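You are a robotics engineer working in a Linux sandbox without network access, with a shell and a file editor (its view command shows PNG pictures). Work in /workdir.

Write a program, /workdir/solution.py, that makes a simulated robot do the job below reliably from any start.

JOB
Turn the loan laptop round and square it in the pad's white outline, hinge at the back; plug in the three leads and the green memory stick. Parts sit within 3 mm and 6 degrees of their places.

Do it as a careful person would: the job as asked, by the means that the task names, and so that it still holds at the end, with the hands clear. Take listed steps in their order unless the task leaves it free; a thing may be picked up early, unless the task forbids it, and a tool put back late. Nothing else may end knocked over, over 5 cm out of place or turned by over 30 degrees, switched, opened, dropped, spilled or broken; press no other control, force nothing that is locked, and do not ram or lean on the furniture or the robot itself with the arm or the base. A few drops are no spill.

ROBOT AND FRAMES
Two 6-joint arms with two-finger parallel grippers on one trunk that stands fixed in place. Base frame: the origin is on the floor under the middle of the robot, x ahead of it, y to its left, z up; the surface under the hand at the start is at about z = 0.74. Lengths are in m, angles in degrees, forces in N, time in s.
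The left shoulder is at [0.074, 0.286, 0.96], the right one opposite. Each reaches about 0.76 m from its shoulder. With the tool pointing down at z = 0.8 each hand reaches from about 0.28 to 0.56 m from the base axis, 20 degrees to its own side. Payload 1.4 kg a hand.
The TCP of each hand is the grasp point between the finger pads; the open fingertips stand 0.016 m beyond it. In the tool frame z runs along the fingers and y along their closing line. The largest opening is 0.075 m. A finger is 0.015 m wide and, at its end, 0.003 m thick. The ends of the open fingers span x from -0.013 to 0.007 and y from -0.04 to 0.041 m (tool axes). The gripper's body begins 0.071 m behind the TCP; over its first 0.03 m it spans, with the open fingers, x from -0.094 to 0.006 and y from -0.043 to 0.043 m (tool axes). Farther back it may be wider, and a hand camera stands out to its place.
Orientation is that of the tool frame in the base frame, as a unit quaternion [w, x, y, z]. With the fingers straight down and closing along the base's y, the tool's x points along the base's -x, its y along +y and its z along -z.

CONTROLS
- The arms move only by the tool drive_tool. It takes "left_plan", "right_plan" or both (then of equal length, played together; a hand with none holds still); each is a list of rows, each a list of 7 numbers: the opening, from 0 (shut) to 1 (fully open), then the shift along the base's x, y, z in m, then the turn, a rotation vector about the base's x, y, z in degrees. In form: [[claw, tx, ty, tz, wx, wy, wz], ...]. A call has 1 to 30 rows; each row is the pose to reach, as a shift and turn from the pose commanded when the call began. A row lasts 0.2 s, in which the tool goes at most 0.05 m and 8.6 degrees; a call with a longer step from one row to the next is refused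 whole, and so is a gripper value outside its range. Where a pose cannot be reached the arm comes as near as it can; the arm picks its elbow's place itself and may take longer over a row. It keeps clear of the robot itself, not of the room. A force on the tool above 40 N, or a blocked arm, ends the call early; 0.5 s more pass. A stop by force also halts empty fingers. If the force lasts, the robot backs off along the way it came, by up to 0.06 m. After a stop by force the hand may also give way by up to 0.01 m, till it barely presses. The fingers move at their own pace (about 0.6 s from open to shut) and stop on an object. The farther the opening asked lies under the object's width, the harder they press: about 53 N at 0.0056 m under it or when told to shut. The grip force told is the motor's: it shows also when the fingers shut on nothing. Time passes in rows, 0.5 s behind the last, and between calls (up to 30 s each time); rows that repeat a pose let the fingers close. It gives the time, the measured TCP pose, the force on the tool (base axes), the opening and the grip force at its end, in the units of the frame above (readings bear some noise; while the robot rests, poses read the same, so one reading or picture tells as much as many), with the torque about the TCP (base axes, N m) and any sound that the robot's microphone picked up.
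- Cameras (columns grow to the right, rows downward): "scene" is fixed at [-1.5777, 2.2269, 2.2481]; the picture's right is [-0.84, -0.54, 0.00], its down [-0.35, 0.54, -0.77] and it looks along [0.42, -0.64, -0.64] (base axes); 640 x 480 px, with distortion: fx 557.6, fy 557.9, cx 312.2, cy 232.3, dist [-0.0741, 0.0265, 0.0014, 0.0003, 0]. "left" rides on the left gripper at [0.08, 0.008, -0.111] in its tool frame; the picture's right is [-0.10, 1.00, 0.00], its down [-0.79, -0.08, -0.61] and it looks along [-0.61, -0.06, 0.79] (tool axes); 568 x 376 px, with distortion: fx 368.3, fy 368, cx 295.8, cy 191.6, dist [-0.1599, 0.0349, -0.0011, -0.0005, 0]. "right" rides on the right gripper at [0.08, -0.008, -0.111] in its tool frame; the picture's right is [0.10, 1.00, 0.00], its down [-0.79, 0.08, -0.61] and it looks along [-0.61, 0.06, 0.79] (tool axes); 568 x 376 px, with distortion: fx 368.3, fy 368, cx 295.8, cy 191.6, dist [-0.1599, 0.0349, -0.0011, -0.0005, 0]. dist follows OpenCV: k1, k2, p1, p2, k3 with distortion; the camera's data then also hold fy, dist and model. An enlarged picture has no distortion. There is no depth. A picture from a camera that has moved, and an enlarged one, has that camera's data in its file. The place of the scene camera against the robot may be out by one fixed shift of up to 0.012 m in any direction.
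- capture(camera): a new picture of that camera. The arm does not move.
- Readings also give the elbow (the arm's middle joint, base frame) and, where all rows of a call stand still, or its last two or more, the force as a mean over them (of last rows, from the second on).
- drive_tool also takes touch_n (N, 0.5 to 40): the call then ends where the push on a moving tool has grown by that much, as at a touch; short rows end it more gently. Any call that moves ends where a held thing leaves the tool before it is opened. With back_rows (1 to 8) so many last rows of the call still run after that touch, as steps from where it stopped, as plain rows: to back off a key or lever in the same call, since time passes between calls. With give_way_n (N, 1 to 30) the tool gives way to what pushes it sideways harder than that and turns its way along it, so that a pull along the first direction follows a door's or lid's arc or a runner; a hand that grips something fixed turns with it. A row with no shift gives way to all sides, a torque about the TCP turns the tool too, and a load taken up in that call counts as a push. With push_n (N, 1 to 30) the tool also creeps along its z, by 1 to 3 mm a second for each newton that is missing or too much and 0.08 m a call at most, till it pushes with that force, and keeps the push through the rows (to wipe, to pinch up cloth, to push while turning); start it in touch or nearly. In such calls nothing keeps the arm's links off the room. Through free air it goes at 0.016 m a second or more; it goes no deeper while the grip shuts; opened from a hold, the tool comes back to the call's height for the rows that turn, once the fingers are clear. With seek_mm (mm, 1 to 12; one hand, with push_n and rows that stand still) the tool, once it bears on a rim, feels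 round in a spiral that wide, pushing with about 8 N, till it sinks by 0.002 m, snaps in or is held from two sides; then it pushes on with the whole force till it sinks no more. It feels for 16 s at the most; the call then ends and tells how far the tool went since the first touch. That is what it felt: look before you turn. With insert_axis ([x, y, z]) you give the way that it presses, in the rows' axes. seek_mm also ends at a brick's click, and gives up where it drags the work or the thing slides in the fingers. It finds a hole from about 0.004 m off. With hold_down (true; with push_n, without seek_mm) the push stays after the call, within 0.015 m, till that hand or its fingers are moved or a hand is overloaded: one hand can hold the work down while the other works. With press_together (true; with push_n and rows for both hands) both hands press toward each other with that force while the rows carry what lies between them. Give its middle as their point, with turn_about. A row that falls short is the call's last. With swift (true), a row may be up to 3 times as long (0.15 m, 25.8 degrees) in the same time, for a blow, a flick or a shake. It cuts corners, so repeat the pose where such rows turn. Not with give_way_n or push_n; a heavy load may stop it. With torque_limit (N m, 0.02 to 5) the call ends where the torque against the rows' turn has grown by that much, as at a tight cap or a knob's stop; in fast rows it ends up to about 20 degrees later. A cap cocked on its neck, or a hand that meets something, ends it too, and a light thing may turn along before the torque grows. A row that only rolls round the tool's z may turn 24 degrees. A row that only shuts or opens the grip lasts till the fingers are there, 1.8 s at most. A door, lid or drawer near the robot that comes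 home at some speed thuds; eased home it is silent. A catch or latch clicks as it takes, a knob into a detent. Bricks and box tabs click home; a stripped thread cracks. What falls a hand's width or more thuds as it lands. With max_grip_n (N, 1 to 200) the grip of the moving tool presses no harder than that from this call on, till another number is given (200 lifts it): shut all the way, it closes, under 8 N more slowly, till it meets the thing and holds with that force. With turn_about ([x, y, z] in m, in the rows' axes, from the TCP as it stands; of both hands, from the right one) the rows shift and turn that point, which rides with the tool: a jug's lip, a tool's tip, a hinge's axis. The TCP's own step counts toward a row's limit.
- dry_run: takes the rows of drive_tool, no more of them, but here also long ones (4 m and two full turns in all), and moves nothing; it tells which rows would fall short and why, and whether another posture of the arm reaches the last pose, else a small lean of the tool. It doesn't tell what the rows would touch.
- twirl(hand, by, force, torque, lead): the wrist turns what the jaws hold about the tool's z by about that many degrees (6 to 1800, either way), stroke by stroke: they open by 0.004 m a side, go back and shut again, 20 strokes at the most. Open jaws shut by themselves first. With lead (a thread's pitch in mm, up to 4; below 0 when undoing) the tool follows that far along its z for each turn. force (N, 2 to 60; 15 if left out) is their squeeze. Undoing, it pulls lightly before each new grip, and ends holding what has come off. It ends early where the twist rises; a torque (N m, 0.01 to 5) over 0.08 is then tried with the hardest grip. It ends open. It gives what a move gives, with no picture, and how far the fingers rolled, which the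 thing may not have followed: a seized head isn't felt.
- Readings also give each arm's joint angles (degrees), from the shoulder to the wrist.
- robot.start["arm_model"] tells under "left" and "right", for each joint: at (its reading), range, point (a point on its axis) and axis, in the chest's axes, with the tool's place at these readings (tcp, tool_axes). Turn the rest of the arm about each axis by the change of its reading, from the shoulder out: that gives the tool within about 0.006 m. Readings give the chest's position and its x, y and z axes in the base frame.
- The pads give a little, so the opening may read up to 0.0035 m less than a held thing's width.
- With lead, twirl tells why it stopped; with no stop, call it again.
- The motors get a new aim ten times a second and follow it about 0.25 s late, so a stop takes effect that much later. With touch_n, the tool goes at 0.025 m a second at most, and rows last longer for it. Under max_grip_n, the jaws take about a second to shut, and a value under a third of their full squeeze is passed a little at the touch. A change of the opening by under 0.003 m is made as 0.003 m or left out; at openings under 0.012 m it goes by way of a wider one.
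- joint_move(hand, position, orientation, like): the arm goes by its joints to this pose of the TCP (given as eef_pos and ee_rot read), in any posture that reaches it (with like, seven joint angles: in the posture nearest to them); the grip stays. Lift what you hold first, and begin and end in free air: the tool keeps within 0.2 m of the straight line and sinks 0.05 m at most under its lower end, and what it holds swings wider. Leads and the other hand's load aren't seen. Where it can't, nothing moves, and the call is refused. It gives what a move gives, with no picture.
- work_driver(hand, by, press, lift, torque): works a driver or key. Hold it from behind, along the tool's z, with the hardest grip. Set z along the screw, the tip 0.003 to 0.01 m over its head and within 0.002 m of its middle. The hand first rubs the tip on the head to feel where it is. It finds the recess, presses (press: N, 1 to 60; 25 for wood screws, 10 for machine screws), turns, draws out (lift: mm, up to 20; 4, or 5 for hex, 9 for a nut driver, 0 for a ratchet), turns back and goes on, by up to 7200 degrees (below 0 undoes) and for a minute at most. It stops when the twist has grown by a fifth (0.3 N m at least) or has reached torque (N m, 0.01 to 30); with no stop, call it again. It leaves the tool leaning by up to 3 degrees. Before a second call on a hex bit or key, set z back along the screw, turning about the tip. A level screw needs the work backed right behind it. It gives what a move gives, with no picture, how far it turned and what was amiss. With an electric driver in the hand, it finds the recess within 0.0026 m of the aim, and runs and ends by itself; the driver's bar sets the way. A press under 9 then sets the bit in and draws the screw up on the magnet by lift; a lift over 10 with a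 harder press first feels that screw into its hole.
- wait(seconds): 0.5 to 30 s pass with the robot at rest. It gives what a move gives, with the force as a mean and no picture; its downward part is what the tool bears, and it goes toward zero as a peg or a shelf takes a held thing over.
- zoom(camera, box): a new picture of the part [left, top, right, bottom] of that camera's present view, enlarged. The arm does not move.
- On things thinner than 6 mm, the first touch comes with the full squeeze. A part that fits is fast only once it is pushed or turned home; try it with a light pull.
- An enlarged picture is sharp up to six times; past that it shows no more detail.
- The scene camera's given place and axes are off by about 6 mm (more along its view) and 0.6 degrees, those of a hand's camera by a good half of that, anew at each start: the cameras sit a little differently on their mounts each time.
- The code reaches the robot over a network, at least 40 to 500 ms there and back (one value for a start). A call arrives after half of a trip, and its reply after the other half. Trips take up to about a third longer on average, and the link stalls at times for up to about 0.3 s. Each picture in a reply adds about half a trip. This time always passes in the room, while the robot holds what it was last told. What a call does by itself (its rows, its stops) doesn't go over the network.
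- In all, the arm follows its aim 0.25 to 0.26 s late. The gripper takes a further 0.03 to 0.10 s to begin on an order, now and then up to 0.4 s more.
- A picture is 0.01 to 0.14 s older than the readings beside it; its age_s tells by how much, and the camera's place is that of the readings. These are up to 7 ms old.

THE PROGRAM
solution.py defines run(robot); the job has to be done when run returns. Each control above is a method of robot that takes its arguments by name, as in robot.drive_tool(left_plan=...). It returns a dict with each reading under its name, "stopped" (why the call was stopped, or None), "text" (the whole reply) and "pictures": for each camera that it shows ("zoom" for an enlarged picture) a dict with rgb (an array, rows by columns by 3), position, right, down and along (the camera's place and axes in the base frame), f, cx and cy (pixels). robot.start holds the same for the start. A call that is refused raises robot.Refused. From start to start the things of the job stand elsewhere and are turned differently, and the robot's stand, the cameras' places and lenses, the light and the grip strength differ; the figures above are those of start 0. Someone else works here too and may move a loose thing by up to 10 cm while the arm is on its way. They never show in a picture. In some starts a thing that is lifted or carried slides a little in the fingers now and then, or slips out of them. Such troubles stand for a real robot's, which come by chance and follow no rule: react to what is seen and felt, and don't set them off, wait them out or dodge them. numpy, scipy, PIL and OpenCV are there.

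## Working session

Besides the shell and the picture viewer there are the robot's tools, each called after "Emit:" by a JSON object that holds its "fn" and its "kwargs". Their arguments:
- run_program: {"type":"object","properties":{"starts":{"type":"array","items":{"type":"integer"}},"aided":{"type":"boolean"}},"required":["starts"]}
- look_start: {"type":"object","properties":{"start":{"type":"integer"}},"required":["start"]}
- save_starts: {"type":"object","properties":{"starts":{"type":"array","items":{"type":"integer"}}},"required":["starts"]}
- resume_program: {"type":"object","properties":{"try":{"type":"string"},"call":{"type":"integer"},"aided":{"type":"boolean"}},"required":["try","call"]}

Start 0 reads:
clock: 0.0
left_eef_pos: [0.2692, 0.0456, 0.9509]
left_ee_rot: [0.005, 0.005, 1.0, -0.001]
left_wrist_force: [0.2, 0.2, 0.3]
left_torque: [-0.02, -0.01, -0.02]
left_finger_gap: 0.075
left_gripper_force: 0.0
left_joint angles: [45.4, 19.0, 0.0, 88.8, 71.7, 90.4, 44.8]
left_elbow: [0.1339, 0.2252, 1.21]
right_eef_pos: [0.348, -0.1821, 0.9494]
right_ee_rot: [-0.002, -0.004, 1.0, 0.004]
right_wrist_force: [-0.4, -0.6, 0.4]
right_torque: [0.01, -0.04, -0.03]
right_finger_gap: 0.075
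right_gripper_force: 0.2
right_joint angles: [19.3, 17.9, 0.0, 90.8, 71.3, 89.4, 18.8]
right_elbow: [0.1552, -0.2671, 1.2109]
chest position: [0.0001, -0.0, 0.96]
chest axes: [[1.0, 0.0, 0.0], [0.0, 1.0, 0.0], [0.0, 0.0, 1.0]]
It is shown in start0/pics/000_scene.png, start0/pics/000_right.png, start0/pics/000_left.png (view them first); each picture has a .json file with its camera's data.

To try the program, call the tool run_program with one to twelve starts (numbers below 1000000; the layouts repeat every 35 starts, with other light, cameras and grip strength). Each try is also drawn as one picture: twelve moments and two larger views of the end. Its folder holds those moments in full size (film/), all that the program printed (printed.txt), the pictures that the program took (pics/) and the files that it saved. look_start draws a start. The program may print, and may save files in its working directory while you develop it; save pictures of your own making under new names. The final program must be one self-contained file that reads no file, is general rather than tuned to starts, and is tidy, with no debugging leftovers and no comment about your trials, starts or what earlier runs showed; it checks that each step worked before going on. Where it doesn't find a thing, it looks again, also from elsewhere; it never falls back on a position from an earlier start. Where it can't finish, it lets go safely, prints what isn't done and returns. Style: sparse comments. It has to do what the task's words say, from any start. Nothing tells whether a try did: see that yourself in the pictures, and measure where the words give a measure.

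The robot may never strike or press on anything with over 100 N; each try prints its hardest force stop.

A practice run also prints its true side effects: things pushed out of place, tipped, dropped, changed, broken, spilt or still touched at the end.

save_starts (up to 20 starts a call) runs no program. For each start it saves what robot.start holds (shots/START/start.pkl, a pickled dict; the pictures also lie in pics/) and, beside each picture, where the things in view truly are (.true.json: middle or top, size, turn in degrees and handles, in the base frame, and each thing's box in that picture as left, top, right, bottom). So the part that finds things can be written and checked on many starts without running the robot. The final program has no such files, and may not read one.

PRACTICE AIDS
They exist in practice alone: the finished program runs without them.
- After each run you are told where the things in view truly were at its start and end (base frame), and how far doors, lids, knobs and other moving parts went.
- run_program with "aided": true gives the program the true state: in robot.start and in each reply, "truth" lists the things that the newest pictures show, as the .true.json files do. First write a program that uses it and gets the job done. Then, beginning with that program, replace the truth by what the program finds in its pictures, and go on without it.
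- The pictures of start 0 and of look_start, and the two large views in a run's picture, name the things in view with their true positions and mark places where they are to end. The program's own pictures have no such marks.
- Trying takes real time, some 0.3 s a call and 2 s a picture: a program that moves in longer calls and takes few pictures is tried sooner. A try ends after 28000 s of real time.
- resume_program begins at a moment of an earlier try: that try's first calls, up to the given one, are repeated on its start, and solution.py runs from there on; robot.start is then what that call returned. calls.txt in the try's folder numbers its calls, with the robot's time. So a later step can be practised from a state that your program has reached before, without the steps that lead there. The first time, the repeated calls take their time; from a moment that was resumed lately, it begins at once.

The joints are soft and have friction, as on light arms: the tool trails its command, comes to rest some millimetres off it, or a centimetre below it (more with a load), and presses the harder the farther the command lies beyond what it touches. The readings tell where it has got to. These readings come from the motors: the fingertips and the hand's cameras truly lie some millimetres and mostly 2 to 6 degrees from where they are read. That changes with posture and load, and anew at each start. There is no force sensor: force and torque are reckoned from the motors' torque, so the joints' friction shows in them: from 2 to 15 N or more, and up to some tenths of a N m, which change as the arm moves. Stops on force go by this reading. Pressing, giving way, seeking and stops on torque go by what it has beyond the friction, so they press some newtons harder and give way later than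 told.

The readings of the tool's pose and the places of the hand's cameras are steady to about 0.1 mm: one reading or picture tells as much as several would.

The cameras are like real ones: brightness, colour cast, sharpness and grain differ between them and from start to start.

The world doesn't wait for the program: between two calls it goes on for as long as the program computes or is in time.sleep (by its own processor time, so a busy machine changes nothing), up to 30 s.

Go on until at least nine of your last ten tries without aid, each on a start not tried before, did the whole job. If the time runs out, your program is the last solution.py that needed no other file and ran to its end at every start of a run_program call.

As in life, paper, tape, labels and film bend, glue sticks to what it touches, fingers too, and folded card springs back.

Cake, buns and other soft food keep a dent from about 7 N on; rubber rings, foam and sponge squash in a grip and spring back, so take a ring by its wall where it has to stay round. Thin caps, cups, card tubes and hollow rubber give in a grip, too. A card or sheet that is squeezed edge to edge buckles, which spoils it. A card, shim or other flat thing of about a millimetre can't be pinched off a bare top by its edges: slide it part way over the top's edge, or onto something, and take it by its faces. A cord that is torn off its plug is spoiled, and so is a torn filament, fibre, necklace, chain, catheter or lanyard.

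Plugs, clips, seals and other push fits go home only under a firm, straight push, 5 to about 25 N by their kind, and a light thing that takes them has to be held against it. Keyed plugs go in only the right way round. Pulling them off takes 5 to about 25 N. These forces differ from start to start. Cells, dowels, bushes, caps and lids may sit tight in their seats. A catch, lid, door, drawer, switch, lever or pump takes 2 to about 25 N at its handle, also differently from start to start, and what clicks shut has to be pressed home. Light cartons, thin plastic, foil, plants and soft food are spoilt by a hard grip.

```bash
cd /workdir; ls -laR . | head -50; cat start0/pics/*.json; nproc; free -g; python3 -c "import cv2, numpy, scipy; print(cv2.__version__, numpy.__version__, scipy.__version__)"
```

```text
.:
total 16
drwxr-xr-x  4 agent agent 4096 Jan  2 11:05 .
drwxr-xr-x 22 root  root  4096 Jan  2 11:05 ..
drwxr-xr-x  2 agent agent 4096 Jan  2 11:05 pics
drwxr-xr-x  3 agent agent 4096 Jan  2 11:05 start0

./pics:
total 8
drwxr-xr-x 2 agent agent 4096 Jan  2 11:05 .
drwxr-xr-x 4 agent agent 4096 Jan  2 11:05 ..

./start0:
total 12
drwxr-xr-x 3 agent agent 4096 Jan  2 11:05 .
drwxr-xr-x 4 agent agent 4096 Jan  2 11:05 ..
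drwxr-xr-x 2 agent agent 4096 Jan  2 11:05 pics

./start0/pics:
total 988
drwxr-xr-x 2 agent agent   4096 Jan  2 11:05 .
drwxr-xr-x 3 agent agent   4096 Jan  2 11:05 ..
-rw-r--r-- 1 agent agent    276 Jan  1  1970 000_left.json
-rw-r--r-- 1 agent agent 282173 Jan  1  1970 000_left.png
-rw-r--r-- 1 agent agent    279 Jan  1  1970 000_right.json
-rw-r--r-- 1 agent agent 298154 Jan  1  1970 000_right.png
-rw-r--r-- 1 agent agent    277 Jan  1  1970 000_scene.json
-rw-r--r-- 1 agent agent 408911 Jan  1  1970 000_scene.png
{"position": [0.1869, 0.0537, 1.0605], "right": [0.1092, 0.994, 0.0005], "down": [0.7809, -0.086, 0.6187], "along": [0.615, -0.0672, -0.7857], "f": 368.3, "cx": 295.8, "cy": 191.6, "fy": 368.0, "dist": [-0.1599, 0.0349, -0.0011, -0.0005, 0], "model": "radial", "age_s": 0.025}{"position": [0.2684, -0.1918, 1.0604], "right": [-0.1056, 0.9944, 0.0107], "down": [0.7889, 0.0772, 0.6097], "along": [0.6054, 0.0729, -0.7926], "f": 368.3, "cx": 295.8, "cy": 191.6, "fy": 368.0, "dist": [-0.1599, 0.0349, -0.0011, -0.0005, 0], "model": "radial", "age_s": 0.041}{"position": [-1.5777, 2.2269, 2.2481], "right": [-0.8387, -0.5446, 0.0], "down": [-0.3501, 0.5392, -0.766], "along": [0.4172, -0.6424, -0.6429], "f": 557.6, "cx": 312.2, "cy": 232.3, "fy": 557.9, "dist": [-0.0741, 0.0265, 0.0014, 0.0003, 0], "model": "radial", "age_s": 0.059}2
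               total        used        free      shared  buff/cache   available
Mem:               3           0           3           0           0           3
Swap:              0           0           0
4.12.0 2.3.5 1.16.1
```

View /workdir/start0/pics/000_scene.png

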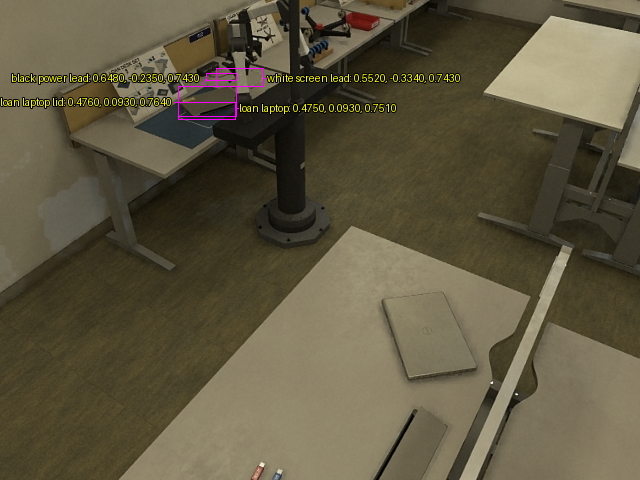

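View /workdir/start0/pics/000_left.png

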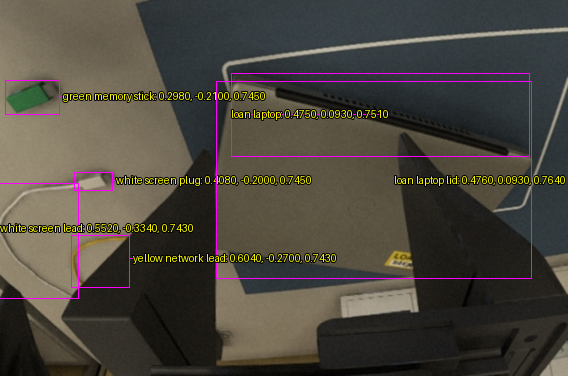

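View /workdir/start0/pics/000_right.png

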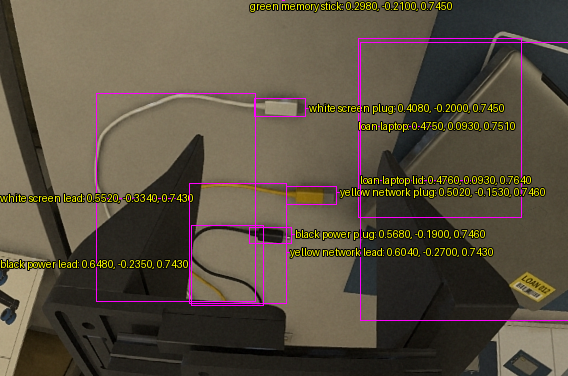

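Emit:
{"fn": "save_starts", "kwargs": {"starts": [0,1,2,3,4,5,6,7,8,9,10,11,12,13,14,15,16,17,18,19]}}

```text
shots/0: start.pkl, pics/000_scene.true.json, pics/000_right.true.json, pics/000_left.true.json
shots/1: start.pkl, pics/000_scene.true.json, pics/000_right.true.json, pics/000_left.true.json
shots/2: start.pkl, pics/000_scene.true.json, pics/000_right.true.json, pics/000_left.true.json
shots/3: start.pkl, pics/000_scene.true.json, pics/000_right.true.json, pics/000_left.true.json
shots/4: start.pkl, pics/000_scene.true.json, pics/000_right.true.json, pics/000_left.true.json
shots/5: start.pkl, pics/000_scene.true.json, pics/000_right.true.json, pics/000_left.true.json
shots/6: start.pkl, pics/000_scene.true.json, pics/000_right.true.json, pics/000_left.true.json
shots/7: start.pkl, pics/000_scene.true.json, pics/000_right.true.json, pics/000_left.true.json
shots/8: start.pkl, pics/000_scene.true.json, pics/000_right.true.json, pics/000_left.true.json
shots/9: start.pkl, pics/000_scene.true.json, pics/000_right.true.json, pics/000_left.true.json
shots/10: start.pkl, pics/000_scene.true.json, pics/000_right.true.json, pics/000_left.true.json
shots/11: start.pkl, pics/000_scene.true.json, pics/000_right.true.json, pics/000_left.true.json
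shots/12: start.pkl, pics/000_scene.true.json, pics/000_right.true.json, pics/000_left.true.json
shots/13: start.pkl, pics/000_scene.true.json, pics/000_right.true.json, pics/000_left.true.json
shots/14: start.pkl, pics/000_scene.true.json, pics/000_right.true.json, pics/000_left.true.json
shots/15: start.pkl, pics/000_scene.true.json, pics/000_right.true.json, pics/000_left.true.json
shots/16: start.pkl, pics/000_scene.true.json, pics/000_right.true.json, pics/000_left.true.json
shots/17: start.pkl, pics/000_scene.true.json, pics/000_right.true.json, pics/000_left.true.json
shots/18: start.pkl, pics/000_scene.true.json, pics/000_right.true.json, pics/000_left.true.json
shots/19: start.pkl, pics/000_scene.true.json, pics/000_right.true.json, pics/000_left.true.json
```

Emit:
{"fn": "look_start", "kwargs": {"start": 1}}

```text
clock: 0.0
left_eef_pos: [0.2568, 0.0859, 1.011]
left_ee_rot: [-0.004, 0.006, 1.0, -0.004]
left_wrist_force: [-0.4, -0.6, -0.7]
left_torque: [-0.04, 0.01, 0.01]
left_finger_gap: 0.0749
left_gripper_force: 0.0
left_joint angles: [41.4, 11.4, 0.0, 85.0, 83.5, 89.4, 40.7]
left_elbow: [0.114, 0.2518, 1.2188]
right_eef_pos: [0.2979, -0.1481, 0.9879]
right_ee_rot: [-0.005, -0.004, 1.0, 0.004]
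right_wrist_force: [0.8, 0.1, 0.1]
right_torque: [0.0, -0.01, -0.02]
right_finger_gap: 0.0749
right_gripper_force: 0.1
right_joint angles: [28.0, 10.7, 0.0, 91.1, 78.4, 89.3, 27.6]
right_elbow: [0.1211, -0.267, 1.2188]
chest position: [-0.0001, 0.0, 0.9599]
chest axes: [[1.0, 0.0, 0.0], [0.0, 1.0, 0.0], [0.0, 0.0, 1.0]]
pictures: runs/002_start1/pics/000_scene.png, runs/002_start1/pics/000_right.png, runs/002_start1/pics/000_left.png
```

```bash
cd /workdir; for c in scene left right; do echo $c; cat shots/0/pics/000_$c.true.json; echo; done; python3 -c "
import pickle,pprint
d=pickle.load(open('shots/0/start.pkl','rb'))
for k,v in d.items():
    if k=='pictures':
        for c,p in v.items(): print(c,{a:(b if a!='rgb' else b.shape) for a,b in p.items()})
    else: print(k,v)
"
```

```text
scene
{"time_s": 0.0, "things": [{"name": "loan laptop", "centre": [0.475, 0.093, 0.751], "size": [0.323, 0.221, 0.019], "yaw": 67.0, "tilt": 0, "foot_top_z": [0.741, 0.76], "box": [178, 102, 235, 119]}, {"name": "black power plug", "centre": [0.568, -0.19, 0.746], "size": [0.013, 0.013, 0.05], "yaw": 2.0, "tilt": 90, "foot_top_z": [0.74, 0.753]}, {"name": "yellow network plug", "centre": [0.502, -0.153, 0.746], "size": [0.015, 0.012, 0.053], "yaw": 6.0, "tilt": 90, "foot_top_z": [0.74, 0.752]}, {"name": "white screen plug", "centre": [0.408, -0.2, 0.745], "size": [0.014, 0.01, 0.046], "yaw": 5.0, "tilt": 90, "foot_top_z": [0.74, 0.75]}, {"name": "green memory stick", "centre": [0.298, -0.21, 0.745], "size": [0.018, 0.01, 0.053], "yaw": 7.0, "tilt": 90, "foot_top_z": [0.74, 0.75]}, {"name": "loan laptop lid", "centre": [0.476, 0.093, 0.764], "handles": [[0.576, 0.05, 0.763]], "moves": "turns", "axis": [-0.39, -0.92, 0.0], "pivot": [0.378, 0.134, 0.76], "now": -0.0, "shut_open": [0.0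, 110.0], "box": [178, 86, 236, 116]}, {"name": "white screen lead", "centre": [0.552, -0.334, 0.743], "corners": [[0.445, -0.357, 0.742], [0.761, -0.283, 0.752], [0.761, -0.283, 0.752], [0.41, -0.221, 0.745]], "top_z": 0.752, "box": [216, 68, 263, 86]}, {"name": "yellow network lead", "centre": [0.604, -0.27, 0.743], "corners": [[0.521, -0.286, 0.742], [0.761, -0.235, 0.752], [0.761, -0.235, 0.752], [0.505, -0.178, 0.746]], "top_z": 0.752}, {"name": "black power lead", "centre": [0.648, -0.235, 0.743], "corners": [[0.569, -0.213, 0.746], [0.588, -0.278, 0.742], [0.761, -0.187, 0.752], [0.761, -0.187, 0.752]], "top_z": 0.752, "box": [206, 73, 236, 80]}]}
left
{"time_s": 0.0, "things": [{"name": "loan laptop", "centre": [0.475, 0.093, 0.751], "size": [0.323, 0.221, 0.019], "yaw": 67.0, "tilt": 0, "foot_top_z": [0.741, 0.76], "box": [231, 73, 529, 156]}, {"name": "black power plug", "centre": [0.568, -0.19, 0.746], "size": [0.013, 0.013, 0.05], "yaw": 2.0, "tilt": 90, "foot_top_z": [0.74, 0.753]}, {"name": "yellow network plug", "centre": [0.502, -0.153, 0.746], "size": [0.015, 0.012, 0.053], "yaw": 6.0, "tilt": 90, "foot_top_z": [0.74, 0.752]}, {"name": "white screen plug", "centre": [0.408, -0.2, 0.745], "size": [0.014, 0.01, 0.046], "yaw": 5.0, "tilt": 90, "foot_top_z": [0.74, 0.75], "box": [74, 172, 112, 190]}, {"name": "green memory stick", "centre": [0.298, -0.21, 0.745], "size": [0.018, 0.01, 0.053], "yaw": 7.0, "tilt": 90, "foot_top_z": [0.74, 0.75], "box": [5, 80, 59, 114]}, {"name": "loan laptop lid", "centre": [0.476, 0.093, 0.764], "handles": [[0.576, 0.05, 0.763]], "moves": "turns", "axis": [-0.39, -0.92, 0.0], "pivot": [0.378, 0.134, 0.76], "now": -0.0, "shut_open": [0.0, 110.0], "box": [216, 81, 531, 278]}, {"name": "white screen lead", "centre": [0.552, -0.334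, 0.743], "corners": [[0.445, -0.357, 0.742], [0.761, -0.283, 0.752], [0.761, -0.283, 0.752], [0.41, -0.221, 0.745]], "top_z": 0.752, "box": [-2, 183, 78, 298]}, {"name": "yellow network lead", "centre": [0.604, -0.27, 0.743], "corners": [[0.521, -0.286, 0.742], [0.761, -0.235, 0.752], [0.761, -0.235, 0.752], [0.505, -0.178, 0.746]], "top_z": 0.752, "box": [71, 235, 129, 287]}, {"name": "black power lead", "centre": [0.648, -0.235, 0.743], "corners": [[0.569, -0.213, 0.746], [0.588, -0.278, 0.742], [0.761, -0.187, 0.752], [0.761, -0.187, 0.752]], "top_z": 0.752}]}
right
{"time_s": 0.0, "things": [{"name": "loan laptop", "centre": [0.475, 0.093, 0.751], "size": [0.323, 0.221, 0.019], "yaw": 67.0, "tilt": 0, "foot_top_z": [0.741, 0.76], "box": [358, 38, 521, 217]}, {"name": "black power plug", "centre": [0.568, -0.19, 0.746], "size": [0.013, 0.013, 0.05], "yaw": 2.0, "tilt": 90, "foot_top_z": [0.74, 0.753], "box": [249, 227, 291, 243]}, {"name": "yellow network plug", "centre": [0.502, -0.153, 0.746], "size": [0.015, 0.012, 0.053], "yaw": 6.0, "tilt": 90, "foot_top_z": [0.74, 0.752], "box": [286, 186, 336, 204]}, {"name": "white screen plug", "centre": [0.408, -0.2, 0.745], "size": [0.014, 0.01, 0.046], "yaw": 5.0, "tilt": 90, "foot_top_z": [0.74, 0.75], "box": [254, 98, 305, 116]}, {"name": "green memory stick", "centre": [0.298, -0.21, 0.745], "size": [0.018, 0.01, 0.053], "yaw": 7.0, "tilt": 90, "foot_top_z": [0.74, 0.75], "box": [250, -25, 318, -7]}, {"name": "loan laptop lid", "centre": [0.476, 0.093, 0.764], "handles": [[0.576, 0.05, 0.763]], "moves": "turns", "axis": [-0.39, -0.92, 0.0], "pivot": [0.378, 0.134, 0.76], "now": -0.0, "shut_open": [0.0, 110.0], "box": [360, 42, 598, 320]}, {"name": "white screen lead", "centre": [0.552, -0.334, 0.743], "corners": [[0.445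, -0.357, 0.742], [0.761, -0.283, 0.752], [0.761, -0.283, 0.752], [0.41, -0.221, 0.745]], "top_z": 0.752, "box": [96, 93, 255, 301]}, {"name": "yellow network lead", "centre": [0.604, -0.27, 0.743], "corners": [[0.521, -0.286, 0.742], [0.761, -0.235, 0.752], [0.761, -0.235, 0.752], [0.505, -0.178, 0.746]], "top_z": 0.752, "box": [189, 183, 286, 303]}, {"name": "black power lead", "centre": [0.648, -0.235, 0.743], "corners": [[0.569, -0.213, 0.746], [0.588, -0.278, 0.742], [0.761, -0.187, 0.752], [0.761, -0.187, 0.752]], "top_z": 0.752, "box": [191, 225, 263, 305]}]}
stopped None
text clock: 0.0
left_eef_pos: [0.2692, 0.0456, 0.9509]
left_ee_rot: [0.005, 0.005, 1.0, -0.001]
left_wrist_force: [0.2, 0.2, 0.3]
left_torque: [-0.02, -0.01, -0.02]
left_finger_gap: 0.075
left_gripper_force: 0.0
left_joint angles: [45.4, 19.0, 0.0, 88.8, 71.7, 90.4, 44.8]
left_elbow: [0.1339, 0.2252, 1.21]
right_eef_pos: [0.348, -0.1821, 0.9494]
right_ee_rot: [-0.002, -0.004, 1.0, 0.004]
right_wrist_force: [-0.4, -0.6, 0.4]
right_torque: [0.01, -0.04, -0.03]
right_finger_gap: 0.075
right_gripper_force: 0.2
right_joint angles: [19.3, 17.9, 0.0, 90.8, 71.3, 89.4, 18.8]
right_elbow: [0.1552, -0.2671, 1.2109]
chest position: [0.0001, -0.0, 0.96]
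chest axes: [[1.0, 0.0, 0.0], [0.0, 1.0, 0.0], [0.0, 0.0, 1.0]]
clock 0.0
left_eef_pos [0.2692, 0.0456, 0.9509]
left_ee_rot [0.005, 0.005, 1.0, -0.001]
left_wrist_force [0.2, 0.2, 0.3]
left_torque [-0.02, -0.01, -0.02]
left_finger_gap 0.075
left_gripper_force 0.0
left_joint angles [45.4, 19.0, 0.0, 88.8, 71.7, 90.4, 44.8]
left_elbow [0.1339, 0.2252, 1.21]
right_eef_pos [0.348, -0.1821, 0.9494]
right_ee_rot [-0.002, -0.004, 1.0, 0.004]
right_wrist_force [-0.4, -0.6, 0.4]
right_torque [0.01, -0.04, -0.03]
right_finger_gap 0.075
right_gripper_force 0.2
right_joint angles [19.3, 17.9, 0.0, 90.8, 71.3, 89.4, 18.8]
right_elbow [0.1552, -0.2671, 1.2109]
chest position [0.0001, -0.0, 0.96]
chest axes [[1.0, 0.0, 0.0], [0.0, 1.0, 0.0], [0.0, 0.0, 1.0]]
scene {'position': array([-1.5777,  2.2269,  2.2481]), 'right': array([-0.8387, -0.5446,  0.    ]), 'down': array([-0.3501,  0.5392, -0.766 ]), 'along': array([ 0.4172, -0.6424, -0.6429]), 'f': 557.6, 'cx': 312.2, 'cy': 232.3, 'fy': 557.9, 'dist': array([-0.0741,  0.0265,  0.0014,  0.0003,  0.    ]), 'model': 'radial', 'age_s': 0.059, 'rgb': (480, 640, 3)}
right {'position': array([ 0.2684, -0.1918,  1.0604]), 'right': array([-0.1056,  0.9944,  0.0107]), 'down': array([0.7889, 0.0772, 0.6097]), 'along': array([ 0.6054,  0.0729, -0.7926]), 'f': 368.3, 'cx': 295.8, 'cy': 191.6, 'fy': 368.0, 'dist': array([-0.1599,  0.0349, -0.0011, -0.0005,  0.    ]), 'model': 'radial', 'age_s': 0.041, 'rgb': (376, 568, 3)}
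left {'position': array([0.1869, 0.0537, 1.0605]), 'right': array([1.092e-01, 9.940e-01, 5.000e-04]), 'down': array([ 0.7809, -0.086 ,  0.6187]), 'along': array([ 0.615 , -0.0672, -0.7857]), 'f': 368.3, 'cx': 295.8, 'cy': 191.6, 'fy': 368.0, 'dist': array([-0.1599,  0.0349, -0.0011, -0.0005,  0.    ]), 'model': 'radial', 'age_s': 0.025, 'rgb': (376, 568, 3)}
arm_model {'left': {'at': [45.38, 18.99, 0.0, 88.83, 71.72, 90.35, 44.76], 'range': [[-148.0, 173.0], [-88.0, 118.0], [0.0, 0.0], [2.0, 175.0], [-88.0, 88.0], [2.0, 178.0], [-118.0, 118.0]], 'point': [[0.06, 0.3, -0.0409], [0.074, 0.2857, 0.0], [0.074, 0.2857, 0.0], [0.1344, 0.2246, 0.2496], [0.3111, 0.0455, 0.2318], [0.3393, 0.017, 0.1581], [0.3119, 0.0451, 0.1225]], 'axis': [[0.0, 0.0, -1.0], [0.7118, 0.7024, 0.0], [0.0, 0.0, 0.0], [0.7118, 0.7024, 0.0], [0.7118, 0.7024, 0.0], [0.7024, -0.7118, 0.0079], [-0.0099, 0.0013, 1.0]], 'slides': [False, False, False, False, False, False, False], 'tcp': [0.2692, 0.0454, -0.009], 'tool_axes': [[-0.9999, 0.0108, -0.0099], [0.0109, 0.9999, -0.0012], [0.0099, -0.0013, -1.0]]}, 'right': {'at': [19.33, 17.9, 0.0, 90.81, 71.27, 89.43, 18.8], 'range': [[-148.0, 173.0], [-88.0, 118.0], [0.0, 0.0], [2.0, 175.0], [-88.0, 88.0], [2.0, 178.0], [-118.0, 118.0]], 'point': [[0.06, -0.3, -0.0409], [0.0789, -0.2934, 0.0], [0.0789, -0.2934, 0.0], [0.1554, -0.2665, 0.2512], [0.3926, -0.1833, 0.2295], [0.4299, -0.1703, 0.1555], [0.3925, -0.183, 0.1202]], 'axis': [[0.0, 0.0, 1.0], [-0.3309, 0.9437, 0.0], [0.0, 0.0, 0.0], [-0.3309, 0.9437, 0.0], [-0.3309, 0.9437, 0.0], [-0.9437, -0.3309, -0.0004], [-0.0029, 0.0096, -1.0]], 'slides': [False, False, False, False, False, False, False], 'tcp': [0.3481, -0.1822, -0.0107], 'tool_axes': [[-1.0, -0.0092, 0.0028], [-0.0092, 0.9999, 0.0096], [-0.0029, 0.0096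, -1.0]]}}
```

View /workdir/runs/002_start1/pics/000_scene.png

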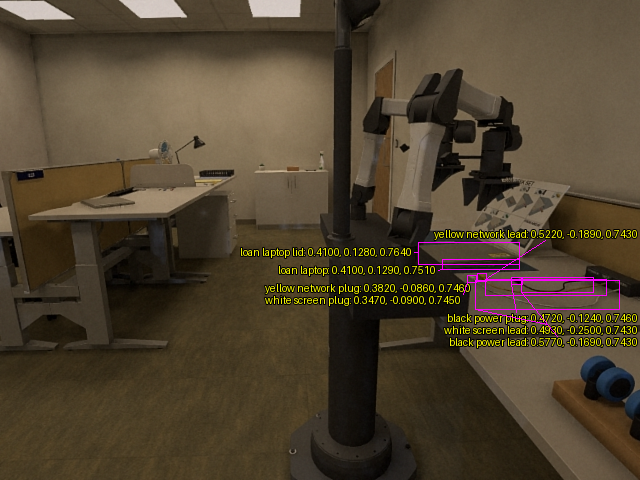

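View /workdir/runs/002_start1/pics/000_left.png

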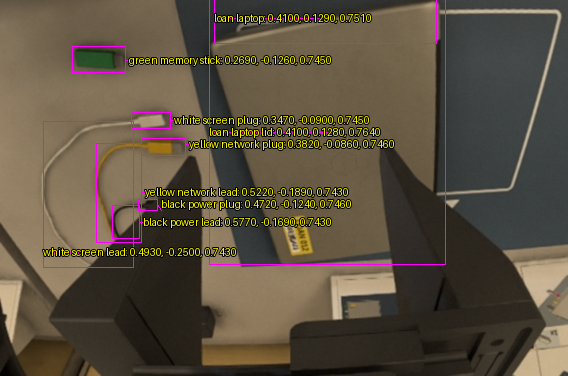

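View /workdir/runs/002_start1/pics/000_right.png

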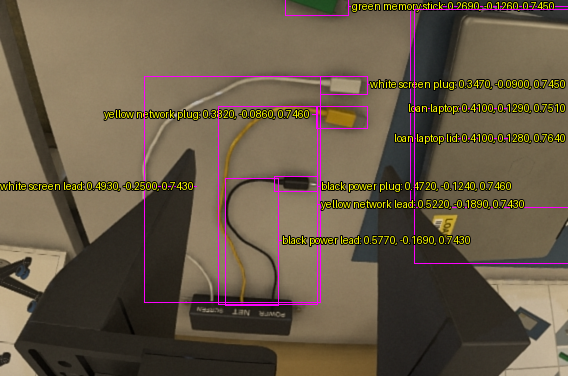

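Emit:
{"fn": "save_starts", "kwargs": {"starts": [20,21,22,23,24,25,26,27,28,29,30,31,32,33,34]}}

```text
shots/20: start.pkl, pics/000_scene.true.json, pics/000_right.true.json, pics/000_left.true.json
shots/21: start.pkl, pics/000_scene.true.json, pics/000_right.true.json, pics/000_left.true.json
shots/22: start.pkl, pics/000_scene.true.json, pics/000_right.true.json, pics/000_left.true.json
shots/23: start.pkl, pics/000_scene.true.json, pics/000_right.true.json, pics/000_left.true.json
shots/24: start.pkl, pics/000_scene.true.json, pics/000_right.true.json, pics/000_left.true.json
shots/25: start.pkl, pics/000_scene.true.json, pics/000_right.true.json, pics/000_left.true.json
shots/26: start.pkl, pics/000_scene.true.json, pics/000_right.true.json, pics/000_left.true.json
shots/27: start.pkl, pics/000_scene.true.json, pics/000_right.true.json, pics/000_left.true.json
shots/28: start.pkl, pics/000_scene.true.json, pics/000_right.true.json, pics/000_left.true.json
shots/29: start.pkl, pics/000_scene.true.json, pics/000_right.true.json, pics/000_left.true.json
shots/30: start.pkl, pics/000_scene.true.json, pics/000_right.true.json, pics/000_left.true.json
shots/31: start.pkl, pics/000_scene.true.json, pics/000_right.true.json, pics/000_left.true.json
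shots/32: start.pkl, pics/000_scene.true.json, pics/000_right.true.json, pics/000_left.true.json
shots/33: start.pkl, pics/000_scene.true.json, pics/000_right.true.json, pics/000_left.true.json
shots/34: start.pkl, pics/000_scene.true.json, pics/000_right.true.json, pics/000_left.true.json
```

```bash
cd /workdir; mkdir -p tools view; cat > tools/summ.py <<'E'
import json,pickle,numpy as np,glob
for s in range(35):
    d=pickle.load(open(f'shots/{s}/start.pkl','rb'))
    T={}
    for c in('scene','left','right'):
        for t in json.load(open(f'shots/{s}/pics/000_{c}.true.json'))['things']: T[t['name']]=t
    L=T['loan laptop'];l=T['loan laptop lid']
    h=np.array(l['pivot'])-np.array(L['centre'])
    out=f"{s:2d} lap {L['centre']} {L['size']} hingeDir {np.degrees(np.arctan2(h[1],h[0])):6.0f} "
    for n in('black power plug','yellow network plug','white screen plug','green memory stick'):
        if n in T: out+=f"| {n[:1]} {T[n]['centre'][0]:.3f} {T[n]['centre'][1]:.3f} {T[n]['yaw']:4.0f}"
    print(out, [k for k in T if k not in('loan laptop','loan laptop lid','black power plug','yellow network plug','white screen plug','green memory stick','white screen lead','yellow network lead','black power lead')])
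for s in range(35):
    d=pickle.load(open(f'shots/{s}/start.pkl','rb'))
    print(s,d['left_eef_pos'],d['right_eef_pos'],d['chest position'],d['pictures']['scene']['position'],d['pictures']['left']['f'],d['pictures']['left']['rgb'].shape)
E
python3 tools/summ.py
```

```text
 0 lap [0.475, 0.093, 0.751] [0.323, 0.221, 0.019] hingeDir    157 | b 0.568 -0.190    2| y 0.502 -0.153    6| w 0.408 -0.200    5| g 0.298 -0.210    7 []
 1 lap [0.41, 0.129, 0.751] [0.323, 0.221, 0.019] hingeDir     96 | b 0.472 -0.124    1| y 0.382 -0.086   -7| w 0.347 -0.090    1| g 0.269 -0.126  -12 []
 2 lap [0.384, 0.231, 0.751] [0.323, 0.221, 0.019] hingeDir    -69 | b 0.467 -0.106   -4| y 0.429 -0.138    4| w 0.373 -0.143    6| g 0.309 -0.184  -34 []
 3 lap [0.466, 0.186, 0.751] [0.323, 0.221, 0.019] hingeDir    -43 | b 0.524 -0.237   -6| y 0.484 -0.297   -8| w 0.380 -0.255   -2| g 0.277 -0.262    4 []
 4 lap [0.41, 0.19, 0.751] [0.323, 0.221, 0.019] hingeDir    -69 | b 0.511 -0.140    6| y 0.407 -0.201   -2| w 0.358 -0.152    0| g 0.291 -0.166  -13 []
 5 lap [0.385, 0.329, 0.751] [0.323, 0.221, 0.019] hingeDir    -41 | b 0.485 -0.106   -6| y 0.423 -0.119    6| w 0.374 -0.111   -8 ['loan desk leaflet']
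 6 lap [0.39, 0.31, 0.751] [0.323, 0.221, 0.019] hingeDir     13 | b 0.503 -0.087   -1| y 0.398 -0.076   -6| w 0.348 -0.030    0| g 0.301 -0.092   22 []
 7 lap [0.482, 0.454, 0.751] [0.323, 0.221, 0.019] hingeDir   -146 | b 0.624 -0.051    4| y 0.479 -0.036   -8| w 0.427 -0.076   -6| g 0.385 -0.127   20 []
 8 lap [0.369, 0.268, 0.751] [0.323, 0.221, 0.019] hingeDir     15 | b 0.485 -0.036   -3| y 0.437 -0.051    6| w 0.370 -0.040    2| g 0.260 -0.042   29 []
 9 lap [0.339, 0.28, 0.751] [0.323, 0.221, 0.019] hingeDir    -80 | b 0.484 -0.077   -8| y 0.422 -0.120   -3| w 0.369 -0.096   -3| g 0.222 -0.153   29 []
10 lap [0.411, 0.143, 0.751] [0.323, 0.221, 0.019] hingeDir    -17 | b 0.479 -0.269    7| y 0.436 -0.301    7| w 0.343 -0.299    6| g 0.234 -0.240  -16 []
11 lap [0.433, 0.291, 0.751] [0.323, 0.221, 0.019] hingeDir   -166 | b 0.578 -0.205   -5| y 0.538 -0.235    5| w 0.468 -0.221    1| g 0.359 -0.266  -14 []
12 lap [0.531, 0.08, 0.751] [0.323, 0.221, 0.019] hingeDir    165 | b 0.674 -0.258    0| y 0.536 -0.249   -2| w 0.489 -0.281    4| g 0.396 -0.250  -16 []Traceback (most recent call last):
  File "/workdir/tools/summ.py", line 7, in <module>
    L=T['loan laptop'];l=T['loan laptop lid']
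                         ~^^^^^^^^^^^^^^^^^^^
KeyError: 'loan laptop lid'
```

```bash
cd /workdir; cat > tools/summ.py <<'E'
import json,pickle,numpy as np,glob
for s in range(35):
    d=pickle.load(open(f'shots/{s}/start.pkl','rb'))
    T={}
    for c in('scene','left','right'):
        for t in json.load(open(f'shots/{s}/pics/000_{c}.true.json'))['things']: T[t['name']]=t
    out=f"{s:2d} "
    if 'loan laptop' in T and 'loan laptop lid' in T:
        L=T['loan laptop'];l=T['loan laptop lid']
        h=np.array(l['pivot'])-np.array(L['centre'])
        out+=f"lap {L['centre']} {L['size']} hingeDir {np.degrees(np.arctan2(h[1],h[0])):6.0f} "
    for n in('black power plug','yellow network plug','white screen plug','green memory stick'):
        if n in T: out+=f"| {n[:1]} {T[n]['centre'][0]:.3f} {T[n]['centre'][1]:.3f} {T[n]['yaw']:4.0f}"
    print(out, [k for k in T if k not in('loan laptop','loan laptop lid','black power plug','yellow network plug','white screen plug','green memory stick','white screen lead','yellow network lead','black power lead')])
for s in range(35):
    d=pickle.load(open(f'shots/{s}/start.pkl','rb'))
    print(s,d['left_eef_pos'],d['right_eef_pos'],d['chest position'],d['pictures']['scene']['position'],d['pictures']['left']['f'],d['pictures']['left']['rgb'].shape)
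E
python3 tools/summ.py | tail -n +14
cat > tools/mont.py <<'E'
import sys,cv2,numpy as np
def mont(imgs,cols,w=None,labels=None):
    if w: imgs=[cv2.resize(i,(w,int(i.shape[0]*w/i.shape[1])),interpolation=cv2.INTER_AREA) for i in imgs]
    H=max(i.shape[0] for i in imgs);W=max(i.shape[1] for i in imgs)
    rows=(len(imgs)+cols-1)//cols
    M=np.zeros((rows*H,cols*W,3),np.uint8)
    for k,i in enumerate(imgs):
        r,c=divmod(k,cols);M[r*H:r*H+i.shape[0],c*W:c*W+i.shape[1]]=i
        if labels: cv2.putText(M,str(labels[k]),(c*W+4,r*H+16),0,0.5,(0,255,255),1)
    return M
if __name__=='__main__':
    out,cols,w=sys.argv[1],int(sys.argv[2]),int(sys.argv[3])
    fs=sys.argv[4:]
    cv2.imwrite(out,mont([cv2.imread(f) for f in fs],cols,w,[f.split('/')[-1][:-4] for f in fs]))
E
python3 - <<'E'
import sys;sys.path.insert(0,'tools')
from mont import *
import pickle
for c in('left','right','scene'):
  ims=[pickle.load(open(f'shots/{s}/start.pkl','rb'))['pictures'][c]['rgb'][:,:,::-1].copy() for s in range(35)]
  if c!='scene': ims=[i[::-1,::-1].copy() for i in ims]
  cv2.imwrite(f'view/all_{c}.png',mont(ims,6,330,list(range(35))))
E
```

```text
13 | y 0.519 -0.154    3| w 0.455 -0.202   -6| g 0.286 -0.169   12 []
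14 lap [0.397, 0.17, 0.751] [0.323, 0.221, 0.019] hingeDir   -124 | b 0.507 -0.088   -1| y 0.436 -0.135   -8| w 0.385 -0.076   -6| g 0.297 -0.155   35 ['loan desk leaflet']
15 lap [0.506, 0.166, 0.751] [0.323, 0.221, 0.019] hingeDir    176 | b 0.611 -0.268    2| y 0.516 -0.240    4| w 0.445 -0.285   -1| g 0.383 -0.231   32 []
16 lap [0.38, 0.125, 0.751] [0.323, 0.221, 0.019] hingeDir   -113 | y 0.440 -0.224   -3| w 0.372 -0.250    4| g 0.217 -0.219   11 []
17 lap [0.445, 0.338, 0.751] [0.323, 0.221, 0.019] hingeDir    161 | b 0.572 -0.086    8| y 0.447 -0.110    0| w 0.369 -0.129    7| g 0.314 -0.150  -25 []
18 lap [0.415, 0.28, 0.751] [0.323, 0.221, 0.019] hingeDir     -5 | b 0.493 -0.189   -2| y 0.422 -0.130    0| w 0.349 -0.139    7 []
19 lap [0.478, 0.242, 0.751] [0.323, 0.221, 0.019] hingeDir    -63 | b 0.625 -0.232    7| y 0.527 -0.235    0| w 0.462 -0.191    2| g 0.329 -0.175   -1 []
20 lap [0.414, 0.198, 0.751] [0.323, 0.221, 0.019] hingeDir   -135 | b 0.567 -0.177   -7| y 0.429 -0.158   -6| w 0.381 -0.197    6| g 0.287 -0.197   23 []
21 lap [0.401, 0.43, 0.751] [0.323, 0.221, 0.019] hingeDir    -70 | b 0.556 -0.078    4| y 0.430 -0.073    6 ['loan desk leaflet']
22 lap [0.408, 0.212, 0.751] [0.323, 0.221, 0.019] hingeDir    -76 | b 0.456 -0.172    2| y 0.388 -0.192   -7| w 0.345 -0.129    8| g 0.301 -0.220  -28 []
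23 lap [0.361, 0.09, 0.751] [0.323, 0.221, 0.019] hingeDir    152 | b 0.492 -0.237   -1| y 0.396 -0.212    4| w 0.328 -0.208   -5| g 0.236 -0.180  -35 []
24 lap [0.418, 0.39, 0.751] [0.323, 0.221, 0.019] hingeDir     36 | b 0.462 -0.092   -3| y 0.419 -0.052   -4 ['loan desk leaflet']
25 lap [0.553, 0.108, 0.751] [0.323, 0.221, 0.019] hingeDir    -84 | b 0.606 -0.157    0| y 0.569 -0.157    5| w 0.501 -0.176    4| g 0.411 -0.185  -16 []
26 lap [0.321, 0.319, 0.751] [0.323, 0.221, 0.019] hingeDir     52 | b 0.415 -0.174    5| y 0.337 -0.189   -5| w 0.282 -0.135   -8| g 0.253 -0.204    6 ['loan desk leaflet']
27 lap [0.492, 0.151, 0.751] [0.323, 0.221, 0.019] hingeDir   -179 | b 0.617 -0.129   -2| y 0.483 -0.189   -4| w 0.448 -0.150    1| g 0.411 -0.148    4 []
28 lap [0.448, 0.441, 0.751] [0.323, 0.221, 0.019] hingeDir     24 | b 0.505 -0.078   -6| y 0.468 -0.054   -4| w 0.405 -0.043    7| g 0.266 -0.069    9 []
29 lap [0.491, 0.219, 0.751] [0.323, 0.221, 0.019] hingeDir    -97 | b 0.565 -0.156    0| y 0.506 -0.169    5| w 0.470 -0.184    1| g 0.410 -0.142   -8 []
30 lap [0.419, 0.202, 0.751] [0.323, 0.221, 0.019] hingeDir     79 | b 0.489 -0.143   -7| y 0.426 -0.146   -2| w 0.335 -0.140    2| g 0.265 -0.168  -24 []
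31 lap [0.396, 0.148, 0.751] [0.323, 0.221, 0.019] hingeDir   -140 | b 0.507 -0.164    5| y 0.401 -0.133   -8| w 0.342 -0.134    3| g 0.248 -0.163   21 []
32 lap [0.49, 0.337, 0.751] [0.323, 0.221, 0.019] hingeDir      1 | b 0.605 -0.101    3| y 0.536 -0.095    8| w 0.449 -0.125    7| g 0.361 -0.129  -33 []
33 lap [0.447, 0.293, 0.751] [0.323, 0.221, 0.019] hingeDir    175 | b 0.504 -0.103    6| y 0.432 -0.128   -3| w 0.391 -0.108    4 ['loan desk leaflet']
34 lap [0.45, 0.112, 0.751] [0.323, 0.221, 0.019] hingeDir    -69 | b 0.532 -0.129    5| y 0.478 -0.182    0| w 0.383 -0.130    1| g 0.304 -0.153   11 []
0 [0.2692, 0.0456, 0.9509] [0.348, -0.1821, 0.9494] [0.0001, -0.0, 0.96] [-1.5777  2.2269  2.2481] 368.3 (376, 568, 3)
1 [0.2568, 0.0859, 1.011] [0.2979, -0.1481, 0.9879] [-0.0001, 0.0, 0.9599] [-0.1986 -1.1179  1.1558] 368.3 (376, 568, 3)
2 [0.2506, 0.1037, 1.0138] [0.3034, -0.134, 0.9752] [0.0, -0.0001, 0.9599] [-0.1275 -0.5476  2.2295] 368.3 (376, 568, 3)
3 [0.2706, 0.034, 0.9508] [0.3417, -0.3114, 0.9493] [-0.0001, -0.0001, 0.9599] [-0.0779 -0.6771  2.2192] 368.3 (376, 568, 3)
4 [0.3126, 0.1121, 0.9497] [0.3247, -0.2236, 1.0095] [0.0001, -0.0001, 0.9599] [-0.253  -1.5222  1.3094] 368.3 (376, 568, 3)
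5 [0.3587, 0.1617, 0.9493] [0.2743, -0.4468, 0.991] [0.0, 0.0, 0.9599] [-0.2114  1.6227  2.2555] 368.3 (376, 568, 3)
6 [0.3237, 0.2278, 0.9967] [0.3213, -0.0819, 0.9493] [-0.0001, -0.0001, 0.9601] [-0.4068  1.6311  2.3111] 368.3 (376, 568, 3)
7 [0.3404, 0.197, 0.9489] [0.2877, -0.4274, 0.9853] [0.0, 0.0001, 0.96] [-0.1228 -0.6962  2.3099] 368.3 (376, 568, 3)
8 [0.2767, 0.1891, 1.0205] [0.2867, -0.4224, 0.9691] [-0.0001, 0.0001, 0.9602] [-0.2931 -0.7243  2.279 ] 368.3 (376, 568, 3)
9 [0.3066, 0.1296, 0.9716] [0.3138, -0.1046, 0.949] [0.0001, -0.0, 0.96] [0.0179 0.0257 1.4684] 368.3 (376, 568, 3)
10 [0.2703, 0.0376, 0.991] [0.3067, -0.2465, 0.9491] [0.0001, -0.0001, 0.96] [-0.562  -2.4929  1.5694] 368.3 (376, 568, 3)
11 [0.3149, 0.1038, 0.9486] [0.2361, -0.4928, 0.9806] [0.0, -0.0002, 0.9599] [-1.2814  1.4533  1.9704] 368.3 (376, 568, 3)
12 [0.272, 0.0166, 0.9778] [0.2904, -0.2661, 0.9854] [-0.0, 0.0001, 0.9601] [-0.0496 -1.5522  1.4911] 368.3 (376, 568, 3)
13 [0.2571, 0.0854, 1.0165] [0.2605, -0.4698, 0.9833] [-0.0, -0.0, 0.9602] [-0.777  -1.2346  2.2509] 368.3 (376, 568, 3)
14 [0.3723, 0.1986, 0.9501] [0.3599, -0.1579, 0.9495] [0.0001, 0.0001, 0.9599] [-0.6463  1.7794  2.1197] 368.3 (376, 568, 3)
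15 [0.3244, 0.0848, 0.9491] [0.2964, -0.2599, 1.0069] [-0.0, -0.0, 0.96] [-1.3358  1.5096  1.8002] 368.3 (376, 568, 3)
16 [0.2669, 0.0476, 0.9496] [0.3471, -0.3025, 0.949] [-0.0, -0.0, 0.9601] [-0.7017  2.1102  2.1447] 368.3 (376, 568, 3)
17 [0.3019, 0.1413, 1.0137] [0.3063, -0.1245, 0.9966] [0.0001, -0.0001, 0.9598] [-1.2972  1.4834  2.0598] 368.3 (376, 568, 3)
18 [0.3203, 0.0828, 0.9503] [0.3429, -0.1912, 0.9487] [0.0, 0.0001, 0.9599] [-0.3875  1.9988  1.7981] 368.3 (376, 568, 3)
19 [0.3133, 0.1078, 0.9496] [0.2915, -0.5586, 0.9526] [-0.0001, 0.0001, 0.96] [-0.9676 -1.3525  2.1234] 368.3 (376, 568, 3)
20 [0.2635, 0.0579, 1.0067] [0.3519, -0.1756, 0.9488] [-0.0002, 0.0001, 0.9598] [-0.4429  1.5853  2.269 ] 368.3 (376, 568, 3)
21 [0.3698, 0.2315, 0.9484] [0.3597, -0.4694, 0.9502] [0.0002, 0.0001, 0.9599] [-0.2289  1.9313  1.9668] 368.3 (376, 568, 3)
22 [0.3264, 0.0793, 0.9493] [0.3826, -0.2679, 0.9491] [-0.0002, 0.0, 0.96] [-0.4528  2.2915  1.9725] 368.3 (376, 568, 3)
23 [0.2673, 0.0386, 0.9855] [0.325, -0.2215, 0.9488] [0.0, 0.0001, 0.96] [-1.1348  1.3175  2.2444] 368.3 (376, 568, 3)
24 [0.3773, 0.259, 0.9485] [0.2911, -0.4199, 0.9463] [-0.0, 0.0001, 0.9599] [-1.3903  1.4749  2.0868] 368.3 (376, 568, 3)
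25 [0.3258, 0.0786, 0.9494] [0.3501, -0.1794, 0.9485] [0.0, -0.0001, 0.9602] [-0.0981  2.0162  1.7493] 368.3 (376, 568, 3)
26 [0.3163, 0.1126, 0.949] [0.2904, -0.1616, 1.0025] [-0.0, 0.0, 0.9601] [-1.237   1.659   1.9657] 368.3 (376, 568, 3)
27 [0.3181, 0.1053, 0.9491] [0.2976, -0.1459, 1.0106] [0.0001, 0.0001, 0.9599] [-0.5996  2.284   1.968 ] 368.3 (376, 568, 3)
28 [0.3204, 0.2284, 1.0053] [0.2908, -0.4188, 0.9908] [0.0, 0.0, 0.9601] [-0.3979 -0.6681  2.3348] 368.3 (376, 568, 3)
29 [0.2502, 0.108, 1.0183] [0.336, -0.2031, 0.9486] [-0.0001, -0.0001, 0.9601] [-0.4541 -1.0058  2.3149] 368.3 (376, 568, 3)
30 [0.3074, 0.1226, 0.9492] [0.284, -0.1724, 1.0084] [0.0001, -0.0001, 0.96] [-1.2674  1.4823  2.1174] 368.3 (376, 568, 3)
31 [0.3241, 0.0816, 0.9488] [0.3049, -0.1295, 0.9812] [-0.0, -0.0, 0.9599] [-0.0807 -0.7272  2.0372] 368.3 (376, 568, 3)
32 [0.3098, 0.119, 0.9957] [0.3068, -0.1317, 1.0095] [-0.0001, 0.0001, 0.9599] [ 0.1011 -1.037   1.3527] 368.3 (376, 568, 3)
33 [0.3651, 0.2203, 0.9505] [0.3323, -0.515, 0.9502] [0.0001, -0.0, 0.96] [-1.3476  1.3122  2.175 ] 368.3 (376, 568, 3)
34 [0.3155, 0.1152, 0.9486] [0.2466, -0.4824, 0.9938] [-0.0, -0.0001, 0.96] [-0.2187  1.7696  2.0533] 368.3 (376, 568, 3)
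```

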